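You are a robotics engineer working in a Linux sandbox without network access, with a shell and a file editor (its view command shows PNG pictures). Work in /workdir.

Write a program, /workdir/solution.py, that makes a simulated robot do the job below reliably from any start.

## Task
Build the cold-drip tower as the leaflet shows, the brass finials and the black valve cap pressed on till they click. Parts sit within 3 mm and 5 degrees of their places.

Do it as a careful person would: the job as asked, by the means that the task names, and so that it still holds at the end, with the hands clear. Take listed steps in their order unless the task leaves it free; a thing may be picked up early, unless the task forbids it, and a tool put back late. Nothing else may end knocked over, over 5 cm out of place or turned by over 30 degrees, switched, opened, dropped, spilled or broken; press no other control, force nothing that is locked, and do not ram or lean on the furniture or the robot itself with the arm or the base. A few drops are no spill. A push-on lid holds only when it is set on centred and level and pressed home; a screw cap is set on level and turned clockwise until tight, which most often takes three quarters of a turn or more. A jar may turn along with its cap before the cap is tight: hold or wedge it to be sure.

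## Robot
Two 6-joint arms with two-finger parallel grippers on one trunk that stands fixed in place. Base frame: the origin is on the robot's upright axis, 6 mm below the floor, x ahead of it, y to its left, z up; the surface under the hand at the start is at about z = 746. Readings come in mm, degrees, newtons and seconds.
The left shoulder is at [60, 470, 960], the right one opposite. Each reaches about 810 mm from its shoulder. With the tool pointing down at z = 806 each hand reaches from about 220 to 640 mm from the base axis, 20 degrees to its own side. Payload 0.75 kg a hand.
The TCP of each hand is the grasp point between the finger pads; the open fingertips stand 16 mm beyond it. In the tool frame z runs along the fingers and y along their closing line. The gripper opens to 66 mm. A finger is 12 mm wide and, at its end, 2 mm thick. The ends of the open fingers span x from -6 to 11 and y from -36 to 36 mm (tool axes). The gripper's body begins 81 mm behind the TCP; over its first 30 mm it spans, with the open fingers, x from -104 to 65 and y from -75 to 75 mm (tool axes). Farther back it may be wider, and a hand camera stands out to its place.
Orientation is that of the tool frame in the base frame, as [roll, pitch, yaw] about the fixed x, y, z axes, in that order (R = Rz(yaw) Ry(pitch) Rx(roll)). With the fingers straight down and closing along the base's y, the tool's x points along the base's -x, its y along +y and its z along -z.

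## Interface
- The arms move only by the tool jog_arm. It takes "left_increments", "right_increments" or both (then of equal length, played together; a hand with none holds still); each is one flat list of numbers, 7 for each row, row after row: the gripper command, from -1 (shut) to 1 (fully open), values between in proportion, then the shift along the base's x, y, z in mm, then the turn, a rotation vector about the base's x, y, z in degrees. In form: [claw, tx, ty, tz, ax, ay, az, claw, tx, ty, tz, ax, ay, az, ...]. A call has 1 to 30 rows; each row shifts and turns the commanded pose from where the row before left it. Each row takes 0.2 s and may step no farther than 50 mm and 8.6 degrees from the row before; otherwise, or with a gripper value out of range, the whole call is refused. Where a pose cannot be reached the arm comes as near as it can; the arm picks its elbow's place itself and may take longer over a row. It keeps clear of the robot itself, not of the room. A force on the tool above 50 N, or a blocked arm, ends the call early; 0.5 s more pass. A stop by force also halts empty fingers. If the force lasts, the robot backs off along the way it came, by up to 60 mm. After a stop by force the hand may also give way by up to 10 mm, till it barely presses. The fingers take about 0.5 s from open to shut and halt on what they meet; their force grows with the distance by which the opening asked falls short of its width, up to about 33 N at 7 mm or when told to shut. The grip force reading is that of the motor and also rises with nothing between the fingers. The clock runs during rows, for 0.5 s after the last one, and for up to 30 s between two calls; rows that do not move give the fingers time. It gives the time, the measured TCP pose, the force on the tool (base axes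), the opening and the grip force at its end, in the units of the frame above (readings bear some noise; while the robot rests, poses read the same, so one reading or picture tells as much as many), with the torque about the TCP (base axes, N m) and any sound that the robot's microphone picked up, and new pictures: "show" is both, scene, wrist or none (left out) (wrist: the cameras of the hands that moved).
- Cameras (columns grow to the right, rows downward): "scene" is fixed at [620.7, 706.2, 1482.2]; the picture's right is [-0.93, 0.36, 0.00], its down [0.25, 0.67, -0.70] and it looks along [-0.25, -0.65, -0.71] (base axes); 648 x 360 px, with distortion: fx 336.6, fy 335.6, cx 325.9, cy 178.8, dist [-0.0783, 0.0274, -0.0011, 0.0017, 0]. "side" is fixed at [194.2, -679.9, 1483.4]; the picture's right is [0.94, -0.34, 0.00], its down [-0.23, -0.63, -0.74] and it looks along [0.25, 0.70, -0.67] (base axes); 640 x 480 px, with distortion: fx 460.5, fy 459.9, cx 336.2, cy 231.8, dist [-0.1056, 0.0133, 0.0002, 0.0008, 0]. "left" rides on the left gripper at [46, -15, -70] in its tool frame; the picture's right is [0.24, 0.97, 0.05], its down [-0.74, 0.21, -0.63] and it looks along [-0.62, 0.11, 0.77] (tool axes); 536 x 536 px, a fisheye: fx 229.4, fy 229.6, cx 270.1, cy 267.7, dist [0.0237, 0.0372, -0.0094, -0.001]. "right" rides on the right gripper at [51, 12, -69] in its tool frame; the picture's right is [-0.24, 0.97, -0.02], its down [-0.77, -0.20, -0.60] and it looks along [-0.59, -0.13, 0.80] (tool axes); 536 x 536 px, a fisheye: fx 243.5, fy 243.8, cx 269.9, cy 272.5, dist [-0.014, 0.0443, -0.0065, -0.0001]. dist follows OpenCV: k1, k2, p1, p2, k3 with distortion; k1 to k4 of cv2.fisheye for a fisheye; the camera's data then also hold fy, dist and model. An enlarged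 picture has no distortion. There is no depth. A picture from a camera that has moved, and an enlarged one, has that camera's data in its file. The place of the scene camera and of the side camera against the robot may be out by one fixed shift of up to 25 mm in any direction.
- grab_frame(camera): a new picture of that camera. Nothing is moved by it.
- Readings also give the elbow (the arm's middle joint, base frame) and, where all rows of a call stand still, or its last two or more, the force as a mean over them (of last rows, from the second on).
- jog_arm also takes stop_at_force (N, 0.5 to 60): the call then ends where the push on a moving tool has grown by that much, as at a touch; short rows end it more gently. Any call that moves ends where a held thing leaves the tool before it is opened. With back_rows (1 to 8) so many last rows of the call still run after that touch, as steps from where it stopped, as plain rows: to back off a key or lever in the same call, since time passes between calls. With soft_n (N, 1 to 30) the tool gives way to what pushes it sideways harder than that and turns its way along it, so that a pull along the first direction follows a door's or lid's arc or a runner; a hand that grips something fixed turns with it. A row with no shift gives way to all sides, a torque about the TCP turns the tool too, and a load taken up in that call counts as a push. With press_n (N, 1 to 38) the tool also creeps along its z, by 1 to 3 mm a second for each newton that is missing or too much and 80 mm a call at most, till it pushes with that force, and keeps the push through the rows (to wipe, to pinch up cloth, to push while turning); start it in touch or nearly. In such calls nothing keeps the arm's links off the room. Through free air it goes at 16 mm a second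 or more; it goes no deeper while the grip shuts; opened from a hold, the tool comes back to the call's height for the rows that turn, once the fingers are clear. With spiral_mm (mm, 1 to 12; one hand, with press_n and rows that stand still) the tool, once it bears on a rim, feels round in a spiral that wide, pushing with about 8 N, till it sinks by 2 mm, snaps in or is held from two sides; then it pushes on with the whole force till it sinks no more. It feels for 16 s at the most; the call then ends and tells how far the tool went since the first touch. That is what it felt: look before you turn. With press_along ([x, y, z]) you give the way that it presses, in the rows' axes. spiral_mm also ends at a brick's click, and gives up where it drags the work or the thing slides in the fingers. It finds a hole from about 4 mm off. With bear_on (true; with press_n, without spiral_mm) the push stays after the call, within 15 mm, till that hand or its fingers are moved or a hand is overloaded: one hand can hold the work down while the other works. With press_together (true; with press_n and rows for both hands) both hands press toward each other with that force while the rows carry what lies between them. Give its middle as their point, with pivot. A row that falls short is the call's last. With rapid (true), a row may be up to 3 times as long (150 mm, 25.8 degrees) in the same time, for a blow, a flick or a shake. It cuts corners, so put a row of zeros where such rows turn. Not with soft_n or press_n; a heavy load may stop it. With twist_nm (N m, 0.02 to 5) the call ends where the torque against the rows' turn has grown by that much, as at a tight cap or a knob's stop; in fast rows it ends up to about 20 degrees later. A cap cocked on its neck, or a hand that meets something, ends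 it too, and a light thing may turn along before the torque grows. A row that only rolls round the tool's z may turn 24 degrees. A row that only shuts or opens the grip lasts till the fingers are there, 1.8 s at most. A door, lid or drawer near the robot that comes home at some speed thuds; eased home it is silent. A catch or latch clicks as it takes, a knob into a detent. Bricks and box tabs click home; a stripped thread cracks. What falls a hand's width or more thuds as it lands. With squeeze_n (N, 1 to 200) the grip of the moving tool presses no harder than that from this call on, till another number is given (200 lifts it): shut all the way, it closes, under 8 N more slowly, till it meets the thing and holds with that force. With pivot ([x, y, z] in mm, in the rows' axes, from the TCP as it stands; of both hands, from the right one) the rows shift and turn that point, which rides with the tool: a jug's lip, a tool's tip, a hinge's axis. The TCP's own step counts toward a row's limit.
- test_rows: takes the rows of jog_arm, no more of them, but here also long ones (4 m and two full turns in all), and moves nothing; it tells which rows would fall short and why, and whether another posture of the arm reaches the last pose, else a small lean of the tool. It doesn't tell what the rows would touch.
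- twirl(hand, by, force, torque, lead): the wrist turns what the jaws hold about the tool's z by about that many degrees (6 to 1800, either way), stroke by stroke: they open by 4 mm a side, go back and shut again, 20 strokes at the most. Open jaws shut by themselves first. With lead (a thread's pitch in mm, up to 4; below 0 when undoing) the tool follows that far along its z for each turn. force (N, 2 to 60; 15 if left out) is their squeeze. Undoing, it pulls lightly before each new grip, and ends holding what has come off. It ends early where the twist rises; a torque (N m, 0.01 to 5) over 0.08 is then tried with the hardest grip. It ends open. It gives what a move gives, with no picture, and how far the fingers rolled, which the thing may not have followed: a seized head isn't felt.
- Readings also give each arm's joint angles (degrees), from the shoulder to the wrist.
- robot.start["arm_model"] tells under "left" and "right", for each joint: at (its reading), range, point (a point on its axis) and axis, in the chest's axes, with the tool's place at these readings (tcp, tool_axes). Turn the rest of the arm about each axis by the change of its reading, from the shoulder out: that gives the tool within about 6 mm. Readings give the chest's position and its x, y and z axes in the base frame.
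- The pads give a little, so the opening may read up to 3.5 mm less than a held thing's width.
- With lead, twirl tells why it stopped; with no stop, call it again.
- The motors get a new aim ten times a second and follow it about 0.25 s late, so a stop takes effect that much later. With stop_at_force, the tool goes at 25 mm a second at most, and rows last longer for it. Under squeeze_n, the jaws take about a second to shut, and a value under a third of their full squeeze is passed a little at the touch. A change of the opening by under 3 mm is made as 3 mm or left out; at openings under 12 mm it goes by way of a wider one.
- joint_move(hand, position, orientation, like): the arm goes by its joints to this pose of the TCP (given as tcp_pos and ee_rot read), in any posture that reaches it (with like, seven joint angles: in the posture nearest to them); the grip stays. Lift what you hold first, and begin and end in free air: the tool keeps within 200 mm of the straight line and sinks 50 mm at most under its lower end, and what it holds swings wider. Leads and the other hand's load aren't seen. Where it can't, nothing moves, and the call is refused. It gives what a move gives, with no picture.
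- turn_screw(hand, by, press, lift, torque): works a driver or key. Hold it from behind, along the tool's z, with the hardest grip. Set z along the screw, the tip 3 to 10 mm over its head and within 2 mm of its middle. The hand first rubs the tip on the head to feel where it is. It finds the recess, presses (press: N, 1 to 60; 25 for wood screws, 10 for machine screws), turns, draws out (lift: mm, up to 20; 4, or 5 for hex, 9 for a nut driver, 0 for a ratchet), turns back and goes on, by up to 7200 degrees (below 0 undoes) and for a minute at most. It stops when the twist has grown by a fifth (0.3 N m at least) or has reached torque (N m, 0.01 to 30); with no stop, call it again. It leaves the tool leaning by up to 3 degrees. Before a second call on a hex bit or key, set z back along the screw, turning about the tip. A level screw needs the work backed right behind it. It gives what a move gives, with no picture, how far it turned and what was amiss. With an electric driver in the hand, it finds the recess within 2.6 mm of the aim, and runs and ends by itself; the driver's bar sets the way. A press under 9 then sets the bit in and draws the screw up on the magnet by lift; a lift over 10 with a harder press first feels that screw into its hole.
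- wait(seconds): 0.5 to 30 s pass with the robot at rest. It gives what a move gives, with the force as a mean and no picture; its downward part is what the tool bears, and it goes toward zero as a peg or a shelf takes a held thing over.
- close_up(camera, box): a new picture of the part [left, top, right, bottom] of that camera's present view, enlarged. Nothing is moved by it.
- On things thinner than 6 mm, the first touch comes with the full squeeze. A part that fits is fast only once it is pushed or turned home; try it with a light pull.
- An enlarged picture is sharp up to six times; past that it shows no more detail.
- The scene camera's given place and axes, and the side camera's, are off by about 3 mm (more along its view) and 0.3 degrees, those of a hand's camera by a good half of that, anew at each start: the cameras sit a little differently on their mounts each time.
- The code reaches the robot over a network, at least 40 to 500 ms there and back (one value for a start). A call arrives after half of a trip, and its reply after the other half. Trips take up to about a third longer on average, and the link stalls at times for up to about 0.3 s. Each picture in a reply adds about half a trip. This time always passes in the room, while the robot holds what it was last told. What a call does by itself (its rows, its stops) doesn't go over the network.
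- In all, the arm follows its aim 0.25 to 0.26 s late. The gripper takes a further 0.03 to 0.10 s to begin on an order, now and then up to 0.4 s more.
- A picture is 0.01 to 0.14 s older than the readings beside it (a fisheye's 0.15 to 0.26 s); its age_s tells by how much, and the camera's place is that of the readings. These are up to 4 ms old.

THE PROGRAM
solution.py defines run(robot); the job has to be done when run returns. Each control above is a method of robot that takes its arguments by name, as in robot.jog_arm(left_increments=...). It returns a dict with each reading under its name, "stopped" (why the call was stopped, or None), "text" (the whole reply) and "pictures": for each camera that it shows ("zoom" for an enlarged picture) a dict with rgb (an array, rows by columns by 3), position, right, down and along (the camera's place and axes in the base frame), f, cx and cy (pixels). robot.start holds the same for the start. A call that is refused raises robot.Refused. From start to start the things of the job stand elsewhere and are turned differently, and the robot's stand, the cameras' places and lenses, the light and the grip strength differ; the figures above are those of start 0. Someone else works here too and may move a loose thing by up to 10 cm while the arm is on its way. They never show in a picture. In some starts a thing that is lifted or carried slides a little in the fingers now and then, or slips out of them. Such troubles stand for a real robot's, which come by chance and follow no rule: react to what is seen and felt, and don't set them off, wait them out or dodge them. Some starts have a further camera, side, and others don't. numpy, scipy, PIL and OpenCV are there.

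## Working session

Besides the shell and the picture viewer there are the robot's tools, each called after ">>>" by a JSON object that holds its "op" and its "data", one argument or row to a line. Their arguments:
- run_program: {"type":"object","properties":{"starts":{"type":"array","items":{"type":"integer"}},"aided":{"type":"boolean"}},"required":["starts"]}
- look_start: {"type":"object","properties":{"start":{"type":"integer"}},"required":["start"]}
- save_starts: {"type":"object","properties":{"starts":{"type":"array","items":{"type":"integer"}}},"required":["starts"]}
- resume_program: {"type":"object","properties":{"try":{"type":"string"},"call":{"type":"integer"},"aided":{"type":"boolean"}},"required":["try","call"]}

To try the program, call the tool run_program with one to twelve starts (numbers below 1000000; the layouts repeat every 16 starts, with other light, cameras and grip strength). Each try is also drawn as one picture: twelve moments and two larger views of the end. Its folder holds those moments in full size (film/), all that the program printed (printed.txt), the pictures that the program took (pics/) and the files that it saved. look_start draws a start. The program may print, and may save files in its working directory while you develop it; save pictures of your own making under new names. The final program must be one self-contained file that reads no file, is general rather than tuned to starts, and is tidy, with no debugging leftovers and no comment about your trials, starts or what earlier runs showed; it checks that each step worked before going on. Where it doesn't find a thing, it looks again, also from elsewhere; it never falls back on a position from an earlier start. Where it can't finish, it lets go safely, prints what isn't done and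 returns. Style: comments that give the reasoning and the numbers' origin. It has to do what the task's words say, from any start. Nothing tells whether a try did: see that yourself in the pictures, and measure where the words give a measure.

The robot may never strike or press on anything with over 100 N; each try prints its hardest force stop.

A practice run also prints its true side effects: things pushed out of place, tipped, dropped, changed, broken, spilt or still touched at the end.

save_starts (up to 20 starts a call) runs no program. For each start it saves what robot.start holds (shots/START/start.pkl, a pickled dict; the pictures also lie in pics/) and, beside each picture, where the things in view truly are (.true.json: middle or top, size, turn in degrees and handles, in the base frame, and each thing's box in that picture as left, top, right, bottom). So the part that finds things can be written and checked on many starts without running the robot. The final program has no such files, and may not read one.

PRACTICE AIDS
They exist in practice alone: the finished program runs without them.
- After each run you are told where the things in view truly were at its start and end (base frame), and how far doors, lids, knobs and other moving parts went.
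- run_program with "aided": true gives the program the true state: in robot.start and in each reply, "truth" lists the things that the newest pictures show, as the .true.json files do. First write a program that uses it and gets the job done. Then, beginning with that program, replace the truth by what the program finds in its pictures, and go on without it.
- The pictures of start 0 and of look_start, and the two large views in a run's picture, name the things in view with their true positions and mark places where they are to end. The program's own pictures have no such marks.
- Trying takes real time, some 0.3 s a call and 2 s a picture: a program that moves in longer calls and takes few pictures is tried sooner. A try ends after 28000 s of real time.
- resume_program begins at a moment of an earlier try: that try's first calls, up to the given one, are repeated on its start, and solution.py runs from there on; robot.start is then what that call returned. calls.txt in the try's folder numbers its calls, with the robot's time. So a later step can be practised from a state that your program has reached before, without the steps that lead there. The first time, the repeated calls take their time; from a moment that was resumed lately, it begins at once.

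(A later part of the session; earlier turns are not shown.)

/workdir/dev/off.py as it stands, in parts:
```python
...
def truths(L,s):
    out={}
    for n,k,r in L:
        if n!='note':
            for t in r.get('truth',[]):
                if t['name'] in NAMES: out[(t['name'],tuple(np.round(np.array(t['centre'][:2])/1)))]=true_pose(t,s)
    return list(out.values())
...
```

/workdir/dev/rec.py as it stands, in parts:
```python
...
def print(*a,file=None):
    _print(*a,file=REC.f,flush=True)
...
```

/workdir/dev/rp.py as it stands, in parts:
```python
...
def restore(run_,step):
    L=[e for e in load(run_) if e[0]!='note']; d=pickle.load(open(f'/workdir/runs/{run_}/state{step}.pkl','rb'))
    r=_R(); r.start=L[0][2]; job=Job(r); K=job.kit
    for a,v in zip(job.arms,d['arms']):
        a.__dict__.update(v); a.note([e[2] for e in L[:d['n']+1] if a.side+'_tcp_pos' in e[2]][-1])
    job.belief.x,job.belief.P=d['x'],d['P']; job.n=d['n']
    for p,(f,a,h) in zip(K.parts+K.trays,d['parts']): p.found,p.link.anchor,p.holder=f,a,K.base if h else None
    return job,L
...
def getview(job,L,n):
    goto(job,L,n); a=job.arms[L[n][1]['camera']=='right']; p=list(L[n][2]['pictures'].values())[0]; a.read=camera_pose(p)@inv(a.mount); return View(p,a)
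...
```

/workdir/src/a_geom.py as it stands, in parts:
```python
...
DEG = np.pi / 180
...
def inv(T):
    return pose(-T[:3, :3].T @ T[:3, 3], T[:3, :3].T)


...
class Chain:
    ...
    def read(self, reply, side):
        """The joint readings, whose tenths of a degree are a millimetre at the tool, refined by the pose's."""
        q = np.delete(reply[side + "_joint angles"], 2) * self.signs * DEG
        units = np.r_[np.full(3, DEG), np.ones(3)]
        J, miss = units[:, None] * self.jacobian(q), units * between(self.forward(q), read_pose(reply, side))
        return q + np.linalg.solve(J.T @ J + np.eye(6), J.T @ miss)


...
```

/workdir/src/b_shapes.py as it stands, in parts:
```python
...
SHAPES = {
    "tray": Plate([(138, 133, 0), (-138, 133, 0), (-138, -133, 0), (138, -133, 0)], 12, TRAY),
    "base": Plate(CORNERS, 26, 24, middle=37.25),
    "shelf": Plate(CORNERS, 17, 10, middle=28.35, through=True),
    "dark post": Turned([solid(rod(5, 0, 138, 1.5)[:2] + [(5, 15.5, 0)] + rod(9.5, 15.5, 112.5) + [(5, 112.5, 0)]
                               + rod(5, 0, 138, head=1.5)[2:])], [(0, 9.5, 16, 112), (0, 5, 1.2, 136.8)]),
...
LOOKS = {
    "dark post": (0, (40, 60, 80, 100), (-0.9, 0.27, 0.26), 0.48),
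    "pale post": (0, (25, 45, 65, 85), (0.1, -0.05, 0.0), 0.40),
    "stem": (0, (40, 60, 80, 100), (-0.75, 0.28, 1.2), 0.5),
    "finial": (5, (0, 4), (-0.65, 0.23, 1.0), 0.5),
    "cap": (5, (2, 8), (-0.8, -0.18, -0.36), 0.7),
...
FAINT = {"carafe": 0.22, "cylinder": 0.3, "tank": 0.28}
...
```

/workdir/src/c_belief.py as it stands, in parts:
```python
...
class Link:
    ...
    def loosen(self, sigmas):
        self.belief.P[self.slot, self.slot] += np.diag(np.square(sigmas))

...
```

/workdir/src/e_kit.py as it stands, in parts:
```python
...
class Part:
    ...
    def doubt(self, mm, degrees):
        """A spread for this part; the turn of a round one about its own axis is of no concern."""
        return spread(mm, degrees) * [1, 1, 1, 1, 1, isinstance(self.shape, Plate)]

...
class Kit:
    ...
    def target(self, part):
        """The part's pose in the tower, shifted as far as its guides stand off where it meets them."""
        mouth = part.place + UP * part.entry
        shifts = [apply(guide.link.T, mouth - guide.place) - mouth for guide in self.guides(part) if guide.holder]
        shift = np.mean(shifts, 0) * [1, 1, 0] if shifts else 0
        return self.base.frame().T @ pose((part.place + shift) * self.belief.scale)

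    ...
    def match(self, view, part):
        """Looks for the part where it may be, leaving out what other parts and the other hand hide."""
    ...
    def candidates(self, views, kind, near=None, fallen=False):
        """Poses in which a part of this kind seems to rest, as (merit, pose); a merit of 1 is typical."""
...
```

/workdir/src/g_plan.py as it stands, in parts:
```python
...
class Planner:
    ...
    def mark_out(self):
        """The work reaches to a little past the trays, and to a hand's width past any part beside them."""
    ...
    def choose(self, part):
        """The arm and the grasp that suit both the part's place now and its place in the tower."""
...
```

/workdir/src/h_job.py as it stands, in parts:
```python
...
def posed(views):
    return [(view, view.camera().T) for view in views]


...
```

View /workdir/out/m.png

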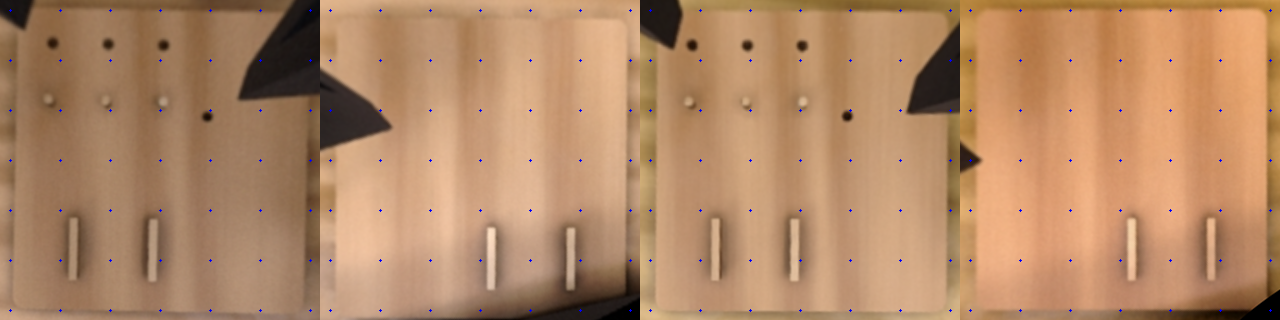

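```bash
cd /workdir && sed -n '1,/^def find_plates/p' src/d_vision.py; cat dev/t32.py | head -30
```

```text
# ---------------------------------------------------------------- the hand's own shape (tool axes)

def block(x, y, z):
    """A box as half-spaces: rows (normal, offset) with normal . point <= offset inside."""
    return np.array([np.r_[sign * axis, sign * limit] for axis, span in zip(np.eye(3), (x, y, z))
                     for sign, limit in zip((-1, 1), span)])


def hand_solids(opening):
    """Fingers and gripper body as convex solids; the fingers' slopes were measured in pictures."""
    w = opening / 2
    finger = np.vstack([block((-25, 31), (w, w + 25), (-75, 16)),
                        [[0, -1, -0.123, -w - 1.97], [0, 1, 0.385, w + 7.9], [-1, 0, 0.353, 6.7], [1, 0, 0.204, 12.3]]])
    knuckle = block((-20, 31), (w + 6, w + 25), (-72, -42))
    solids = [s * [1, side, 1, 1] for s in (finger, knuckle) for side in (1, -1)]
    return solids + [block((-38, 24), (-75, 75), (-105, -71))]


def blocked(solids, points, eye, margin):
    """Which points' lines of sight pass through one of the convex solids, grown by the margin."""
    hidden = np.zeros(len(points), bool)
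    for solid in solids:
        room = solid[:, 3] + margin - points @ solid[:, :3].T
        rate = (eye - points) @ solid[:, :3].T
        t = room / np.where(np.abs(rate) < 1e-9, 1e-9, rate)
        enter = np.maximum(np.where(rate < 0, t, 0).max(1), 0)
        leave = np.minimum(np.where(rate >= 0, t, 1).min(1), 1)
        hidden |= enter < leave
    return hidden


# ---------------------------------------------------------------- pictures and edges

def sample(image, pixels, interpolation=cv2.INTER_LINEAR):
    pixels = np.ascontiguousarray(pixels, np.float32)
    return cv2.remap(image, pixels, None, interpolation)


class View:
    """A hand camera's picture, prepared for finding edges, with the readings it was taken at."""
    BINS = 8                # edge directions told apart in a coarse search

    def __init__(self, picture, arm):
        self.lens, self.arm = Lens(picture), arm
        self.q, self.opening = arm.q, arm.opening
        self.read = camera_pose(picture) @ inv(arm.mount)
        self.colour = cv2.GaussianBlur(picture["rgb"].astype(np.float32), (0, 0), 0.6 if self.lens.model else 1.0)
        light = cv2.GaussianBlur(self.colour.mean(2), (0, 0), 3)[..., None] + 30
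        gx, gy = (cv2.Sobel(self.colour, -1, dx, 1 - dx) / 8 / light for dx in (1, 0))
        self.tensor = np.dstack([(gx * gx).sum(2), (gx * gy).sum(2), (gy * gy).sum(2)])
        grain = np.sqrt(np.median((self.tensor[..., 0] + self.tensor[..., 2])[light[..., 0] > 80]))
        self.faint = max(0.012, 2 * np.nan_to_num(grain))       # an edge of this slope counts half
        self.maps = {}
        grid = np.stack(np.meshgrid(*(np.arange(2, n, 4) for n in self.lens.size)), -1)
        free = self.shows(300 * self.lens.rays(grid)).reshape(grid.shape[:2])
        self.free = cv2.resize(free.astype(np.float32), tuple(self.lens.size.tolist()))

    def camera(self):
        return self.arm.calibration.tool(self.q, self.read) @ self.arm.calibration.mount.frame()

    def shows(self, points):
        """Which points (camera's axes) lie in the picture and clear of this hand's fingers."""
        pixels = self.lens.project(points)
        inside = (pixels > 4).all(1) & (pixels < self.lens.size - 5).all(1) & (unit(points)[:, 2] > np.cos(62 * DEG))
        mount = self.arm.calibration.mount.T
        return inside & ~blocked(hand_solids(self.opening), apply(mount, points), mount[:3, 3], 1.5)

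    def tint(self, points):
        """Median brightness, redness and yellowness (logarithms) at the points; NaN if they don't show."""
        points = points[self.shows(points) & (np.linalg.norm(points, axis=1) < 620)]
        if len(points) < 3:
            return np.full(3, np.nan)
        r, g, b = np.log(np.median(sample(self.colour, self.lens.project(points)[None])[0], 0) + 8)
        return np.array([(r + g + b) / 3, r - g, (r + g) / 2 - b])

    def contrast(self, pixels, normals):
        """From -1 to 1: how much brighter the picture is ahead of each pixel than behind it."""
        ahead, behind = sample(self.colour, np.array([pixels + 3 * normals, pixels - 3 * normals])).mean(2) + 30
        return (ahead - behind) / (ahead + behind)

    def strength(self, tensor, normal):
        """From 0 to 1: how much the picture changes across an edge of this normal, and not along it."""
        nx, ny = normal[..., 0], normal[..., 1]
        across = tensor[..., 0] * nx * nx + 2 * tensor[..., 1] * nx * ny + tensor[..., 2] * ny * ny
        along = tensor[..., 0] + tensor[..., 2] - across
        slope = np.maximum(np.sqrt(np.abs(across)) - 1.5 * np.sqrt(np.abs(along)), 0)
        return slope / (slope + self.faint)

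    def nearest_edges(self, pixels, normals, reach):
        """For each point the offset to the likeliest edge along its normal, and that edge's strength."""
        steps = np.arange(-int(3 * reach) - 2, int(3 * reach) + 2.1, 0.5)
        g = self.strength(sample(self.tensor, pixels[:, None] + steps[:, None] * normals[:, None]), normals[:, None])
        peaks = (g[:, 2:-2] >= g[:, 1:-3]) & (g[:, 2:-2] > g[:, 3:-1])
        merit = peaks * g[:, 2:-2] * np.exp(-0.5 * (steps[2:-2] / reach) ** 2)
        i, j = np.arange(len(g)), merit.argmax(1)
        before, peak, after = g[i, j], g[i, j + 2], g[i, j + 4]
        vertex = np.clip(0.5 * (before - after) / np.minimum(before - 2 * peak + after, -1e-6), -0.6, 0.6)
        return steps[j + 2] + vertex, peak * peaks[i, j]

    def support(self, pixels, normals, tolerance):
        """Edge strength within a tolerance of the pixels (candidates by points), for coarse searches."""
        radius = int(round(tolerance))
        if radius not in self.maps:
            kernel = cv2.getStructuringElement(cv2.MORPH_ELLIPSE, (radius | 1, radius | 1))
            layers = [self.strength(self.tensor, heading(k * np.pi / self.BINS).astype(np.float32))
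                      for k in range(self.BINS)]
            self.maps = {radius: cv2.GaussianBlur(cv2.dilate(np.vstack(layers), kernel), (0, 0), 0.3 + radius / 2)}
        layer = np.round(np.arctan2(normals[:, 1], normals[:, 0]) / np.pi * self.BINS) % self.BINS
        pixels = np.clip(pixels, 0, self.lens.size.astype(np.float32) - 1)
        pixels[..., 1] += layer * self.lens.size[1]
        return sample(self.maps[radius], pixels, cv2.INTER_NEAREST)

    def trace(self, T, points, tangents):
        """Pixels and normals of a shape's edge points, and how the pixels move as the shape is nudged."""
        seen = apply(T, points)
        pixels = self.lens.project(seen)
        slope = np.stack([self.lens.project(seen + 0.01 * axis) - pixels for axis in T[:3, :3].T], -1) / 0.01
        along = unit(np.einsum("nij,nj->ni", slope, tangents))
        return pixels, along[:, ::-1] * [1, -1], np.dstack([slope, np.cross(points[:, None], slope)])


class Match:
    """A shape laid on a picture's edges: its pose in the camera's axes and the kit's units.

    expected and covariance say where it may be; visible tells which points nothing hides.
    """
    FLAWS = (0.7, 0.3)      # doubt about the bleeding of light (pixels) and about a radius (mm)

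    def __init__(self, view, shape, expected, covariance, visible=None):
        self.view, self.shape, self.expected, self.visible = view, shape, expected, visible or view.shows
        self.covariance = covariance + np.diag(spread(0.03, 0.03) ** 2)
        self.quality, self.count, self.T = 0.0, 0, expected
        middle = apply(expected, UP * shape.height / 2)
        self.per_mm = view.lens.f[0] / (np.linalg.norm(middle) if view.lens.model else max(middle[2], 20))
        self.fine = np.hypot(0.8, 0.2 * self.per_mm)    # pixels: the edges' blur, and the shapes' own error

    def edges(self, T):
        eye = inv(T)[:3, 3]
        spacing = max((self.shape.radius + self.shape.height / 3) / 14, 2.5 / self.per_mm)
        points, tangents = self.shape.edges(eye, spacing)
        own = ~self.shape.hides(points, eye, -0.4)
        keep = own & self.visible(apply(T, points))
        self.share = keep.sum() / max(own.sum(), 1)
        return points[keep], tangents[keep]

    def search(self):
        """Tries poses from all over the range of doubt and refines the best few."""
        points, tangents = self.edges(self.expected)
        self.count = len(points)
        if self.count < 12:
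            return self
        pixels, normals, J = self.view.trace(self.expected, points, tangents)
        root = np.linalg.cholesky(self.covariance)
        modes = np.linalg.svd(np.einsum("ni,nij->nj", normals, J) @ root, compute_uv=False) / np.sqrt(len(points))
        tolerance = self.fine
        while np.maximum(1, 5 * modes / tolerance).prod() > 8000:
            tolerance *= 1.2
        starts = [np.zeros(6)]
        if modes[0] > self.fine:
            count = int(3 * np.maximum(1, 5 * modes / tolerance).prod()) + 200
            draws = np.random.default_rng(0).normal(0, 1.3, (count, 6))
            twists, few = draws @ root.T, slice(None, None, len(points) // 110 + 1)
            shifts = (twists.astype(np.float32) @ J[few].reshape(-1, 6).T.astype(np.float32)).reshape(count, -1, 2)
            merit = self.view.support(shifts + pixels[few].astype(np.float32), normals[few], tolerance).mean(1)
            for _ in range(4):
                best = merit.argmax()
                starts.append(twists[best])
                apart = ((shifts[:, ::4] - shifts[best, ::4]) * normals[few][::4]).sum(2)
                merit[np.square(apart).mean(1) < (1.5 * tolerance) ** 2] = -1
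        fits = [self.refine(nudge(self.expected, twist), 1.5 * tolerance) for twist in starts]
        _, self.quality, self.T, self.information, self.pull, self.surprise = max(fits, key=lambda fit: fit[0])
        self.count = len(self.edges(self.T)[0])
        return self

    def refine(self, T, reach):
        """Gauss-Newton steps toward the nearest edges, looking less far each time.

        Light bleeds over an edge, and a polished part's rim mirrors the room. Either would pass for a change of
        distance, so both are fitted along with the pose and then left out of what the match claims to know.
        """
        points, tangents = self.edges(T)
        if len(points) < 12:
            return -1.0, 0.0, T, np.zeros((6, 6)), np.zeros(6), 0.0
        prior, flaws = np.diag(np.r_[np.zeros(6), 1 / np.square(self.FLAWS)]), np.zeros(2)
        prior[:6, :6] = np.linalg.inv(self.covariance)
        for reach in np.r_[reach, np.geomspace(reach, self.fine, 5), self.fine]:
            pixels, normals, J = self.view.trace(T, points, tangents)
            J = np.einsum("ni,nij->nj", normals, J)
            J = np.c_[J, -self.view.contrast(pixels, normals), (J[:, :2] * unit(points[:, :2])).sum(1)]
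            pixels += normals * (J[:, 6:] @ flaws)[:, None]
            offsets, strength = self.view.nearest_edges(pixels, normals, reach)
            hits = strength * np.exp(-0.5 * (offsets / reach) ** 2)
            # Neighbouring points err alike, so all together count as some 25 separate ones at most.
            weights = hits ** 2 / (0.35 * reach) ** 2 * min(1, 25 / len(points))
            information = J.T @ (J * weights[:, None]) + prior
            step = np.linalg.solve(information, J.T @ (weights * offsets) + prior @ np.r_[between(T, self.expected), -flaws])
            T, flaws = nudge(T, step[:6]), flaws + step[6:]
        self.flaws = flaws #DEV
        away, prior = between(self.expected, T), prior[:6, :6]
        information, surprise = np.linalg.inv(np.linalg.inv(information)[:6, :6]) - prior, away @ prior @ away
        return hits.mean() - 0.004 * surprise, hits.mean(), T, information, prior @ away, surprise


def find_plates(view, belief):
exec(open('/workdir/dev/off.py').read())
D={f.split('/')[1]:pickle.load(open(f,'rb')) for f in sorted(_g.glob('runs/*/cands.pkl'))}
for kind in LOOKS:
    T=[];F=[]
    for r,o in D.items():
        o=[c for c in o if c[0]==kind]
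        if kind=='finial': t=sorted([c for c in o if c[5]>8 and c[6]<0 and c[3][2]>.4],key=lambda c:-c[2])[:3]
        elif kind=='cap': t=sorted([c for c in o if c[5]>8 and c[3][0]<-.6 and c[3][2]<0],key=lambda c:-c[2])[:1]
        else: t=[c for c in o if c[4]]
        T+=t; F+=[c for c in o if c[5]>8 and not any(np.linalg.norm(c[1]-x[1])<25 for x in t)]
    A=np.array([np.r_[c[2],c[3]] for c in T]); col=np.array(LOOKS[kind][2])
    mer=lambda c:min(c[2]/LOOKS[kind][3],1.15)-.02*(((c[3]-col)/([.12,.05,.09]+.15*abs(col)))**2).sum()
    print(kind[:6],len(A),'mean',A.mean(0),'sd',A.std(0),'min',np.sort([mer(c) for c in T])[:2],'ghost on',np.sort([mer(c) for c in F if c[6]<0])[-1:],'off',np.sort([mer(c) for c in F if c[6]>0])[-2:],'lvl %.0f'%max(c[6] for c in T))
```

```bash
cd /workdir; cat dev/t31.py; sed -n 1,200p src/c_belief.py | grep -n -E "def |class " 
```

```text
exec(open('/workdir/dev/rp.py').read())
def survey_views(job,L):
    job.n=0; ns=[n for n,e in enumerate(L) if e[0]=='grab_frame'][:16]; return [getview(job,L,n) for n in ns]
if __name__=='__main__':
  for run_ in sys.argv[1:]:
    job,L=restore(run_,1); K=job.kit; V=survey_views(job,L); s=job.belief.scale
    tr=truths(L[:40],s); E=np.array([p.frame().T[:3,3] for p in K.of('shelf')]); G=np.array([min((T[:3,3] for k,T in tr if k=='shelf'),key=lambda x:np.linalg.norm(x-e)) for e in E])
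    a=np.angle((((E-E.mean(0))@[1,1j,0])*np.conj((G-G.mean(0))@[1,1j,0])).sum()); X=pose(E.mean(0),rot(UP*a))@pose(-G.mean(0))
    K.find(V,[p for p in K.parts if p.kind in LOOKS]); o=[]
    for kind,p,sc,t in K.dbg:
        d,k=min((np.linalg.norm((X@T)[:3,3]-p),k) for k,T in tr); dd=min(np.linalg.norm(((X@T)[:3,3]-p)[:2])-SHAPES[k].radius*(.6 if k in('base','shelf') else 1) for k,T in tr)
        o.append((kind,p,sc,t,k==kind and d<8,dd,K.level_at(p[None])[0],(p[2]-job.belief.table)/s))
    pickle.dump(o,open(f'runs/{run_}/cands.pkl','wb'))
6:def adjoint(T):
14:def spread(mm, degrees):
19:class Frame:
22:    def __init__(self, T, J=None):
25:    def __matmul__(self, other):
28:    def inverse(self):
32:class Belief:
35:    def __init__(self):
43:    def scale(self):
47:    def table(self):
50:    def add(self, sigmas):
56:    def scaled(self, frame, power):
64:    def covariance(self, frame):
67:    def learn(self, J, information, pull):
75:    def assume(self, J, missing, sigmas):
79:    def rests(self, frame, level, mm, degrees):
88:class Link:
91:    def __init__(self, belief, T, sigmas):
95:    def T(self):
98:    def frame(self):
104:    def become(self, frame, sigmas):
113:    def loosen(self, sigmas):
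116:    def fade(self, kept, sigmas):
124:class Calibration:
132:    def __init__(self, belief, chain, mount):
140:    def errors(self, q):
149:    def tool(self, q, read):
157:    def readings_for(self, T, roll=0.0):
166:    def moved_to(self, q):
```

```bash
cd /workdir && cat > /tmp/a.py <<'E'
exec(open('/workdir/dev/rp.py').read())
np.set_printoptions(precision=2,suppress=True,linewidth=200)
for run in ('020_start2','017_start2','020_start10','020_start13','020_start28','020_start3','020_start0'):
    job,L=restore(run,0); K=job.kit; job.n=0
    V=posed([getview(job,L,n) for n in [n for n,e in enumerate(L) if e[0]=='grab_frame'][:16]])
    for p in K.parts: p.found&=p.kind not in LOOKS
    tr=truths(L[:40],job.belief.scale); o=run
    for kind in FAINT:
        K.dbg=[]; c=K.candidates(V,kind)[:3]; o+=' | '+kind[:4]
        for m,T in c:
            d,k=min((np.linalg.norm((U-T)[:2,3]),k) for k,U in tr); e=[x for x in K.dbg if np.allclose(x[1],T[:3,3])][0]
            o+=' %s:%.2f(%.2f)'%(k[:3] if d<30 else '-',m,e[2]/LOOKS[kind][3])
    print(o)
E
python3 /tmp/a.py; sed -n 30,170p src/c_belief.py
```

```text
020_start2 | cara car:0.86(0.86) cyl:0.71(0.79) tan:0.70(0.72) | cyli cyl:0.95(0.97) dis:0.56(0.70) tan:0.48(0.50) | tank cyl:0.84(0.88) tan:0.83(0.83) lid:0.54(0.70)


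class Belief:
    SIZE = 200              # room for the scale, the table, two arms, two trays and 19 parts

    def __init__(self):
        self.x = np.zeros(self.SIZE)
        self.P = np.zeros((self.SIZE, self.SIZE))
        self.used = 0
        self.add([0.05, 10.0])                          # logarithm of the scale; the table's height
        self.x[1] = 742.0                               # the task's figure, give or take the stand's centimetre

    @property
    def scale(self):
        return np.exp(self.x[0])

    @property
    def table(self):
        return self.x[1]

    def add(self, sigmas):
        slot = slice(self.used, self.used + len(sigmas))
        self.used = slot.stop
        self.P[slot, slot] = np.diag(np.square(sigmas))
        return slot

    def scaled(self, frame, power):
        """The frame with its lengths turned from the kit's units into mm (power 1) or back (-1)."""
        T, J = frame.T.copy(), frame.J.copy()
        T[:3, 3] *= self.scale ** power
        J[:3] *= self.scale ** power
        J[:3, 0] += power * T[:3, :3].T @ T[:3, 3]
        return Frame(T, J)

    def covariance(self, frame):
        return frame.J @ self.P @ frame.J.T

    def learn(self, J, information, pull):
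        """Kalman's update in a form that allows a measurement to say nothing about some directions."""
        PJ = self.P @ J.T
        gain = PJ @ np.linalg.inv(np.eye(len(J)) + information @ J @ PJ)
        self.x += gain @ pull
        self.P -= gain @ information @ PJ.T
        self.P = (self.P + self.P.T) / 2

    def assume(self, J, missing, sigmas):
        weights = 1 / np.square(sigmas)
        self.learn(J, np.diag(weights), weights * missing)

    def rests(self, frame, level, mm, degrees):
        """Takes in that a part stands upright at this level (kit's units) above the table."""
        R = frame.T[:3, :3]
        J = np.vstack([R[2] @ frame.J[:3], R[:2] @ frame.J[3:]])
        J[0, :2] -= level * self.scale, 1
        missing = np.r_[self.table + level * self.scale - frame.T[2, 3], np.cross(R[:, 2], UP)[:2]]
        self.assume(J, missing, [mm, degrees * DEG, degrees * DEG])


class Link:
    """A pose among the filter's unknowns."""

    def __init__(self, belief, T, sigmas):
        self.belief, self.anchor, self.slot = belief, T, belief.add(sigmas)

    @property
    def T(self):
        return nudge(self.anchor, self.belief.x[self.slot])

    def frame(self):
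        frame = Frame(self.T)
        frame.J[:, self.slot] = np.eye(6)
        frame.J[:3, self.slot][:, :3] = rot(-self.belief.x[self.slot][3:])
        return frame

    def become(self, frame, sigmas):
        """Takes over a frame's pose and its ties to the other unknowns, with some doubt on top."""
        P = self.belief.P
        own, ties = self.belief.covariance(frame), frame.J @ P
        P[self.slot], P[:, self.slot] = ties, ties.T
        P[self.slot, self.slot] = own
        self.anchor, self.belief.x[self.slot] = frame.T, 0
        self.loosen(sigmas)

    def loosen(self, sigmas):
        self.belief.P[self.slot, self.slot] += np.diag(np.square(sigmas))

    def fade(self, kept, sigmas):
        """Forgets all but a share of what was learnt about an error of this size."""
        self.belief.x[self.slot] *= kept
        self.belief.P[self.slot] *= kept
        self.belief.P[:, self.slot] *= kept
        self.loosen(sigmas * np.sqrt(1 - kept ** 2))


class Calibration:
    """Where a hand and its camera truly are, given the joints' readings.

    Offsets of the joints, the arm's footing, sag under its weight and the camera's seat explain
    all but about half a millimetre; that rest is learnt afresh wherever the arm works.
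    """
    REST = spread(0.5, 0.12)

    def __init__(self, belief, chain, mount):
        self.belief, self.chain = belief, chain
        self.joints = belief.add(np.r_[np.full(6, 2.5), 0.1, 0.15, 0.4] * DEG)      # sag: degrees per N m
        self.footing = Link(belief, pose(chain.shoulder), spread(5, 0.6))
        self.mount = Link(belief, mount, spread(2.5, 0.3))
        self.rest = Link(belief, pose(), self.REST)
        self.posture = np.zeros(6)

    def errors(self, q):
        """The joints' errors at this posture, as a matrix on their unknowns."""
        points, axes, T = self.chain.frames(q)
        middles = [(points[1] + 2 * points[2]) / 3, (points[2] + points[3]) / 2, points[3] + 90 * T[:3, 2]]
        E = np.eye(6, 9)
        for k, joint in enumerate((1, 2, 4)):           # each link weighs about 7.5 N
            E[joint, 6 + k] = sum(axes[joint] @ np.cross(m - points[joint], -7.5e-3 * UP) for m in middles[k:])
        return E

    def tool(self, q, read):
        """The true tool frame; the pose reading supplies the digits that the joint readings lack."""
        E = self.errors(q)
        true = q + E @ self.belief.x[self.joints]
        arm = Frame(pose(-self.chain.shoulder) @ self.chain.forward(true))
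        arm.J[:, self.joints] = self.chain.jacobian(true) @ E
        return self.footing.frame() @ arm @ Frame(inv(self.chain.forward(q)) @ read) @ self.rest.frame()

    def readings_for(self, T, roll=0.0):
        """The joint readings at which the tool truly has this pose, or None out of reach."""
        T = pose(self.chain.shoulder) @ inv(self.footing.T) @ T @ inv(self.rest.T)
        q = self.chain.inverse(T, roll)
        if q is None:
            return None
        x = self.belief.x[self.joints]
        return q - self.errors(q - x[:6]) @ x

    def moved_to(self, q):
        self.rest.fade(np.exp(-np.abs(q - self.posture).max() / (40 * DEG)), self.REST)
        self.posture = q

Traceback (most recent call last):
  File "/tmp/a.py", line 4, in <module>
    job,L=restore(run,0); K=job.kit; job.n=0
          ~~~~~~~^^^^^^^
  File "<string>", line 9, in restore
FileNotFoundError: [Errno 2] No such file or directory: '/workdir/runs/017_start2/state0.pkl'
```

```bash
cd /workdir && cat > /tmp/a.py <<'E'
exec(open('/workdir/dev/rp.py').read())
import os
np.set_printoptions(precision=2,suppress=True,linewidth=200)
for run in ('020_start2','020_start13','020_start28','020_start3','020_start0','017_start10'):
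    o=run
    for step in (1,6,16):
        if not os.path.exists(f'runs/{run}/state{step+1}.pkl'): continue
        job,L=restore(run,step); K=job.kit; part=K.parts[step]
        n=[n for n in range(job.n+1,len(L)) if L[n][0]=='close_up'][0]; v=getview(job,L,n); o+=' | '+part.kind[:4]
        part.link.loosen(part.doubt((3,3,.5),.5))
        for k in FAINT:
            part.shape=SHAPES[k]; o+=' %.2f'%K.match(v,part).quality
    print(o)
E
python3 /tmp/a.py; grep -h -o -E "#[0-9]+ [lr] (cara|cyli|tank) q[0-9]+ s[0-9]+ u[0-9]+ d[0-9.]+.?$" runs/0{16,17,20}*/trace.txt | awk '{print $3,$4}' | sort | tr '\n' ' '
```

```text
020_start2 | cara 0.51 0.19 0.12
020_start13 | cara 0.63 0.25 0.18 | cyli 0.10 0.05 0.08 | tank 0.29 0.36 0.53
020_start28 | cara 0.51 0.27 0.14 | cyli 0.24 0.75 0.20 | tank 0.27 0.35 0.52
020_start3 | cara 0.63 0.27 0.19 | cyli 0.21 0.73 0.24 | tank 0.26 0.36 0.49
020_start0 | cara 0.62 0.24 0.15 | cyli 0.22 0.72 0.21
017_start10 | cara 0.59 0.21 0.17 | cyli 0.27 0.72 0.23
cara q13 cara q33 cara q36 cara q37 cara q43 cara q45 cara q49 cara q51 cara q52 cara q52 cara q53 cara q53 cara q54 cara q54 cara q56 cara q56 cara q57 cara q57 cara q57 cara q57 cara q57 cara q57 cara q58 cara q58 cara q58 cara q59 cara q59 cara q60 cara q61 cara q61 cara q62 cara q62 cara q62 cara q62 cara q63 cara q63 cara q63 cara q64 cara q64 cara q64 cyli q46 cyli q49 cyli q59 cyli q67 cyli q67 cyli q69 cyli q70 cyli q71 cyli q71 cyli q71 cyli q72 cyli q72 cyli q73 cyli q73 cyli q73 cyli q73 cyli q73 cyli q74 cyli q74 cyli q74 cyli q75 cyli q8 tank q46 tank q48 tank q49 tank q49 tank q52 tank q52 tank q52 tank q52 tank q53 
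```

```bash
cd /workdir && cat dev/ed.py && cat > /tmp/b.py <<'E'
exec(open('/workdir/dev/rp.py').read())
import time
np.set_printoptions(precision=1,suppress=True,linewidth=200)
for run in ('020_start13','020_start28','020_start3','020_start0'):
    job,L=restore(run,7); K=job.kit; P=job.planner; P.mark_out(); part=K.parts[7]; t=time.time()
    arm,g,w=P.choose(part); print(run,arm.side,'lean %.0f cost %.1f'%(np.arccos(-g[2,2])/DEG,P.cost),'drop',(w@inv(g)-K.target(part))[2,3].round(1),'%.1fs'%(time.time()-t))
E
python3 /tmp/b.py; grep -h -A14 "^sieve" runs/020_start3/trace.txt | grep -E "down| in |left" | head
```

```text
def sub(f,*pairs):
    f='/workdir/'+f; s=open(f).read()
    for a,b in zip(pairs[::2],pairs[1::2]):
        if isinstance(a,tuple):
            assert s.count(a[0])==1,(f,a,s.count(a[0])); i=s.index(a[0]); j=s.index(a[1],i+1) if a[1] else len(s); s=s[:i]+b+s[j:]
        else:
            assert s.count(a)==1,(f,a,s.count(a)); s=s.replace(a,b)
    open(f,'w').write(s)
020_start13 left lean 20 cost 4.9 drop 6.0 2.1s
020_start28 left lean 35 cost 8.9 drop 12.0 1.2s
020_start3 left lean 15 cost 2.0 drop 0.0 1.8s
020_start0 left lean 10 cost 2.9 drop 0.0 1.8s
sieve left lean 15 cost 2.0
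sieve left lean 15 cost 1.9
  down 61 [-0.4  0.4 -1.3] [-1.1  0.   1.1]
  down 51 [-0.7  0.2 -4. ] [-1.9  3.1 -0.4]
```

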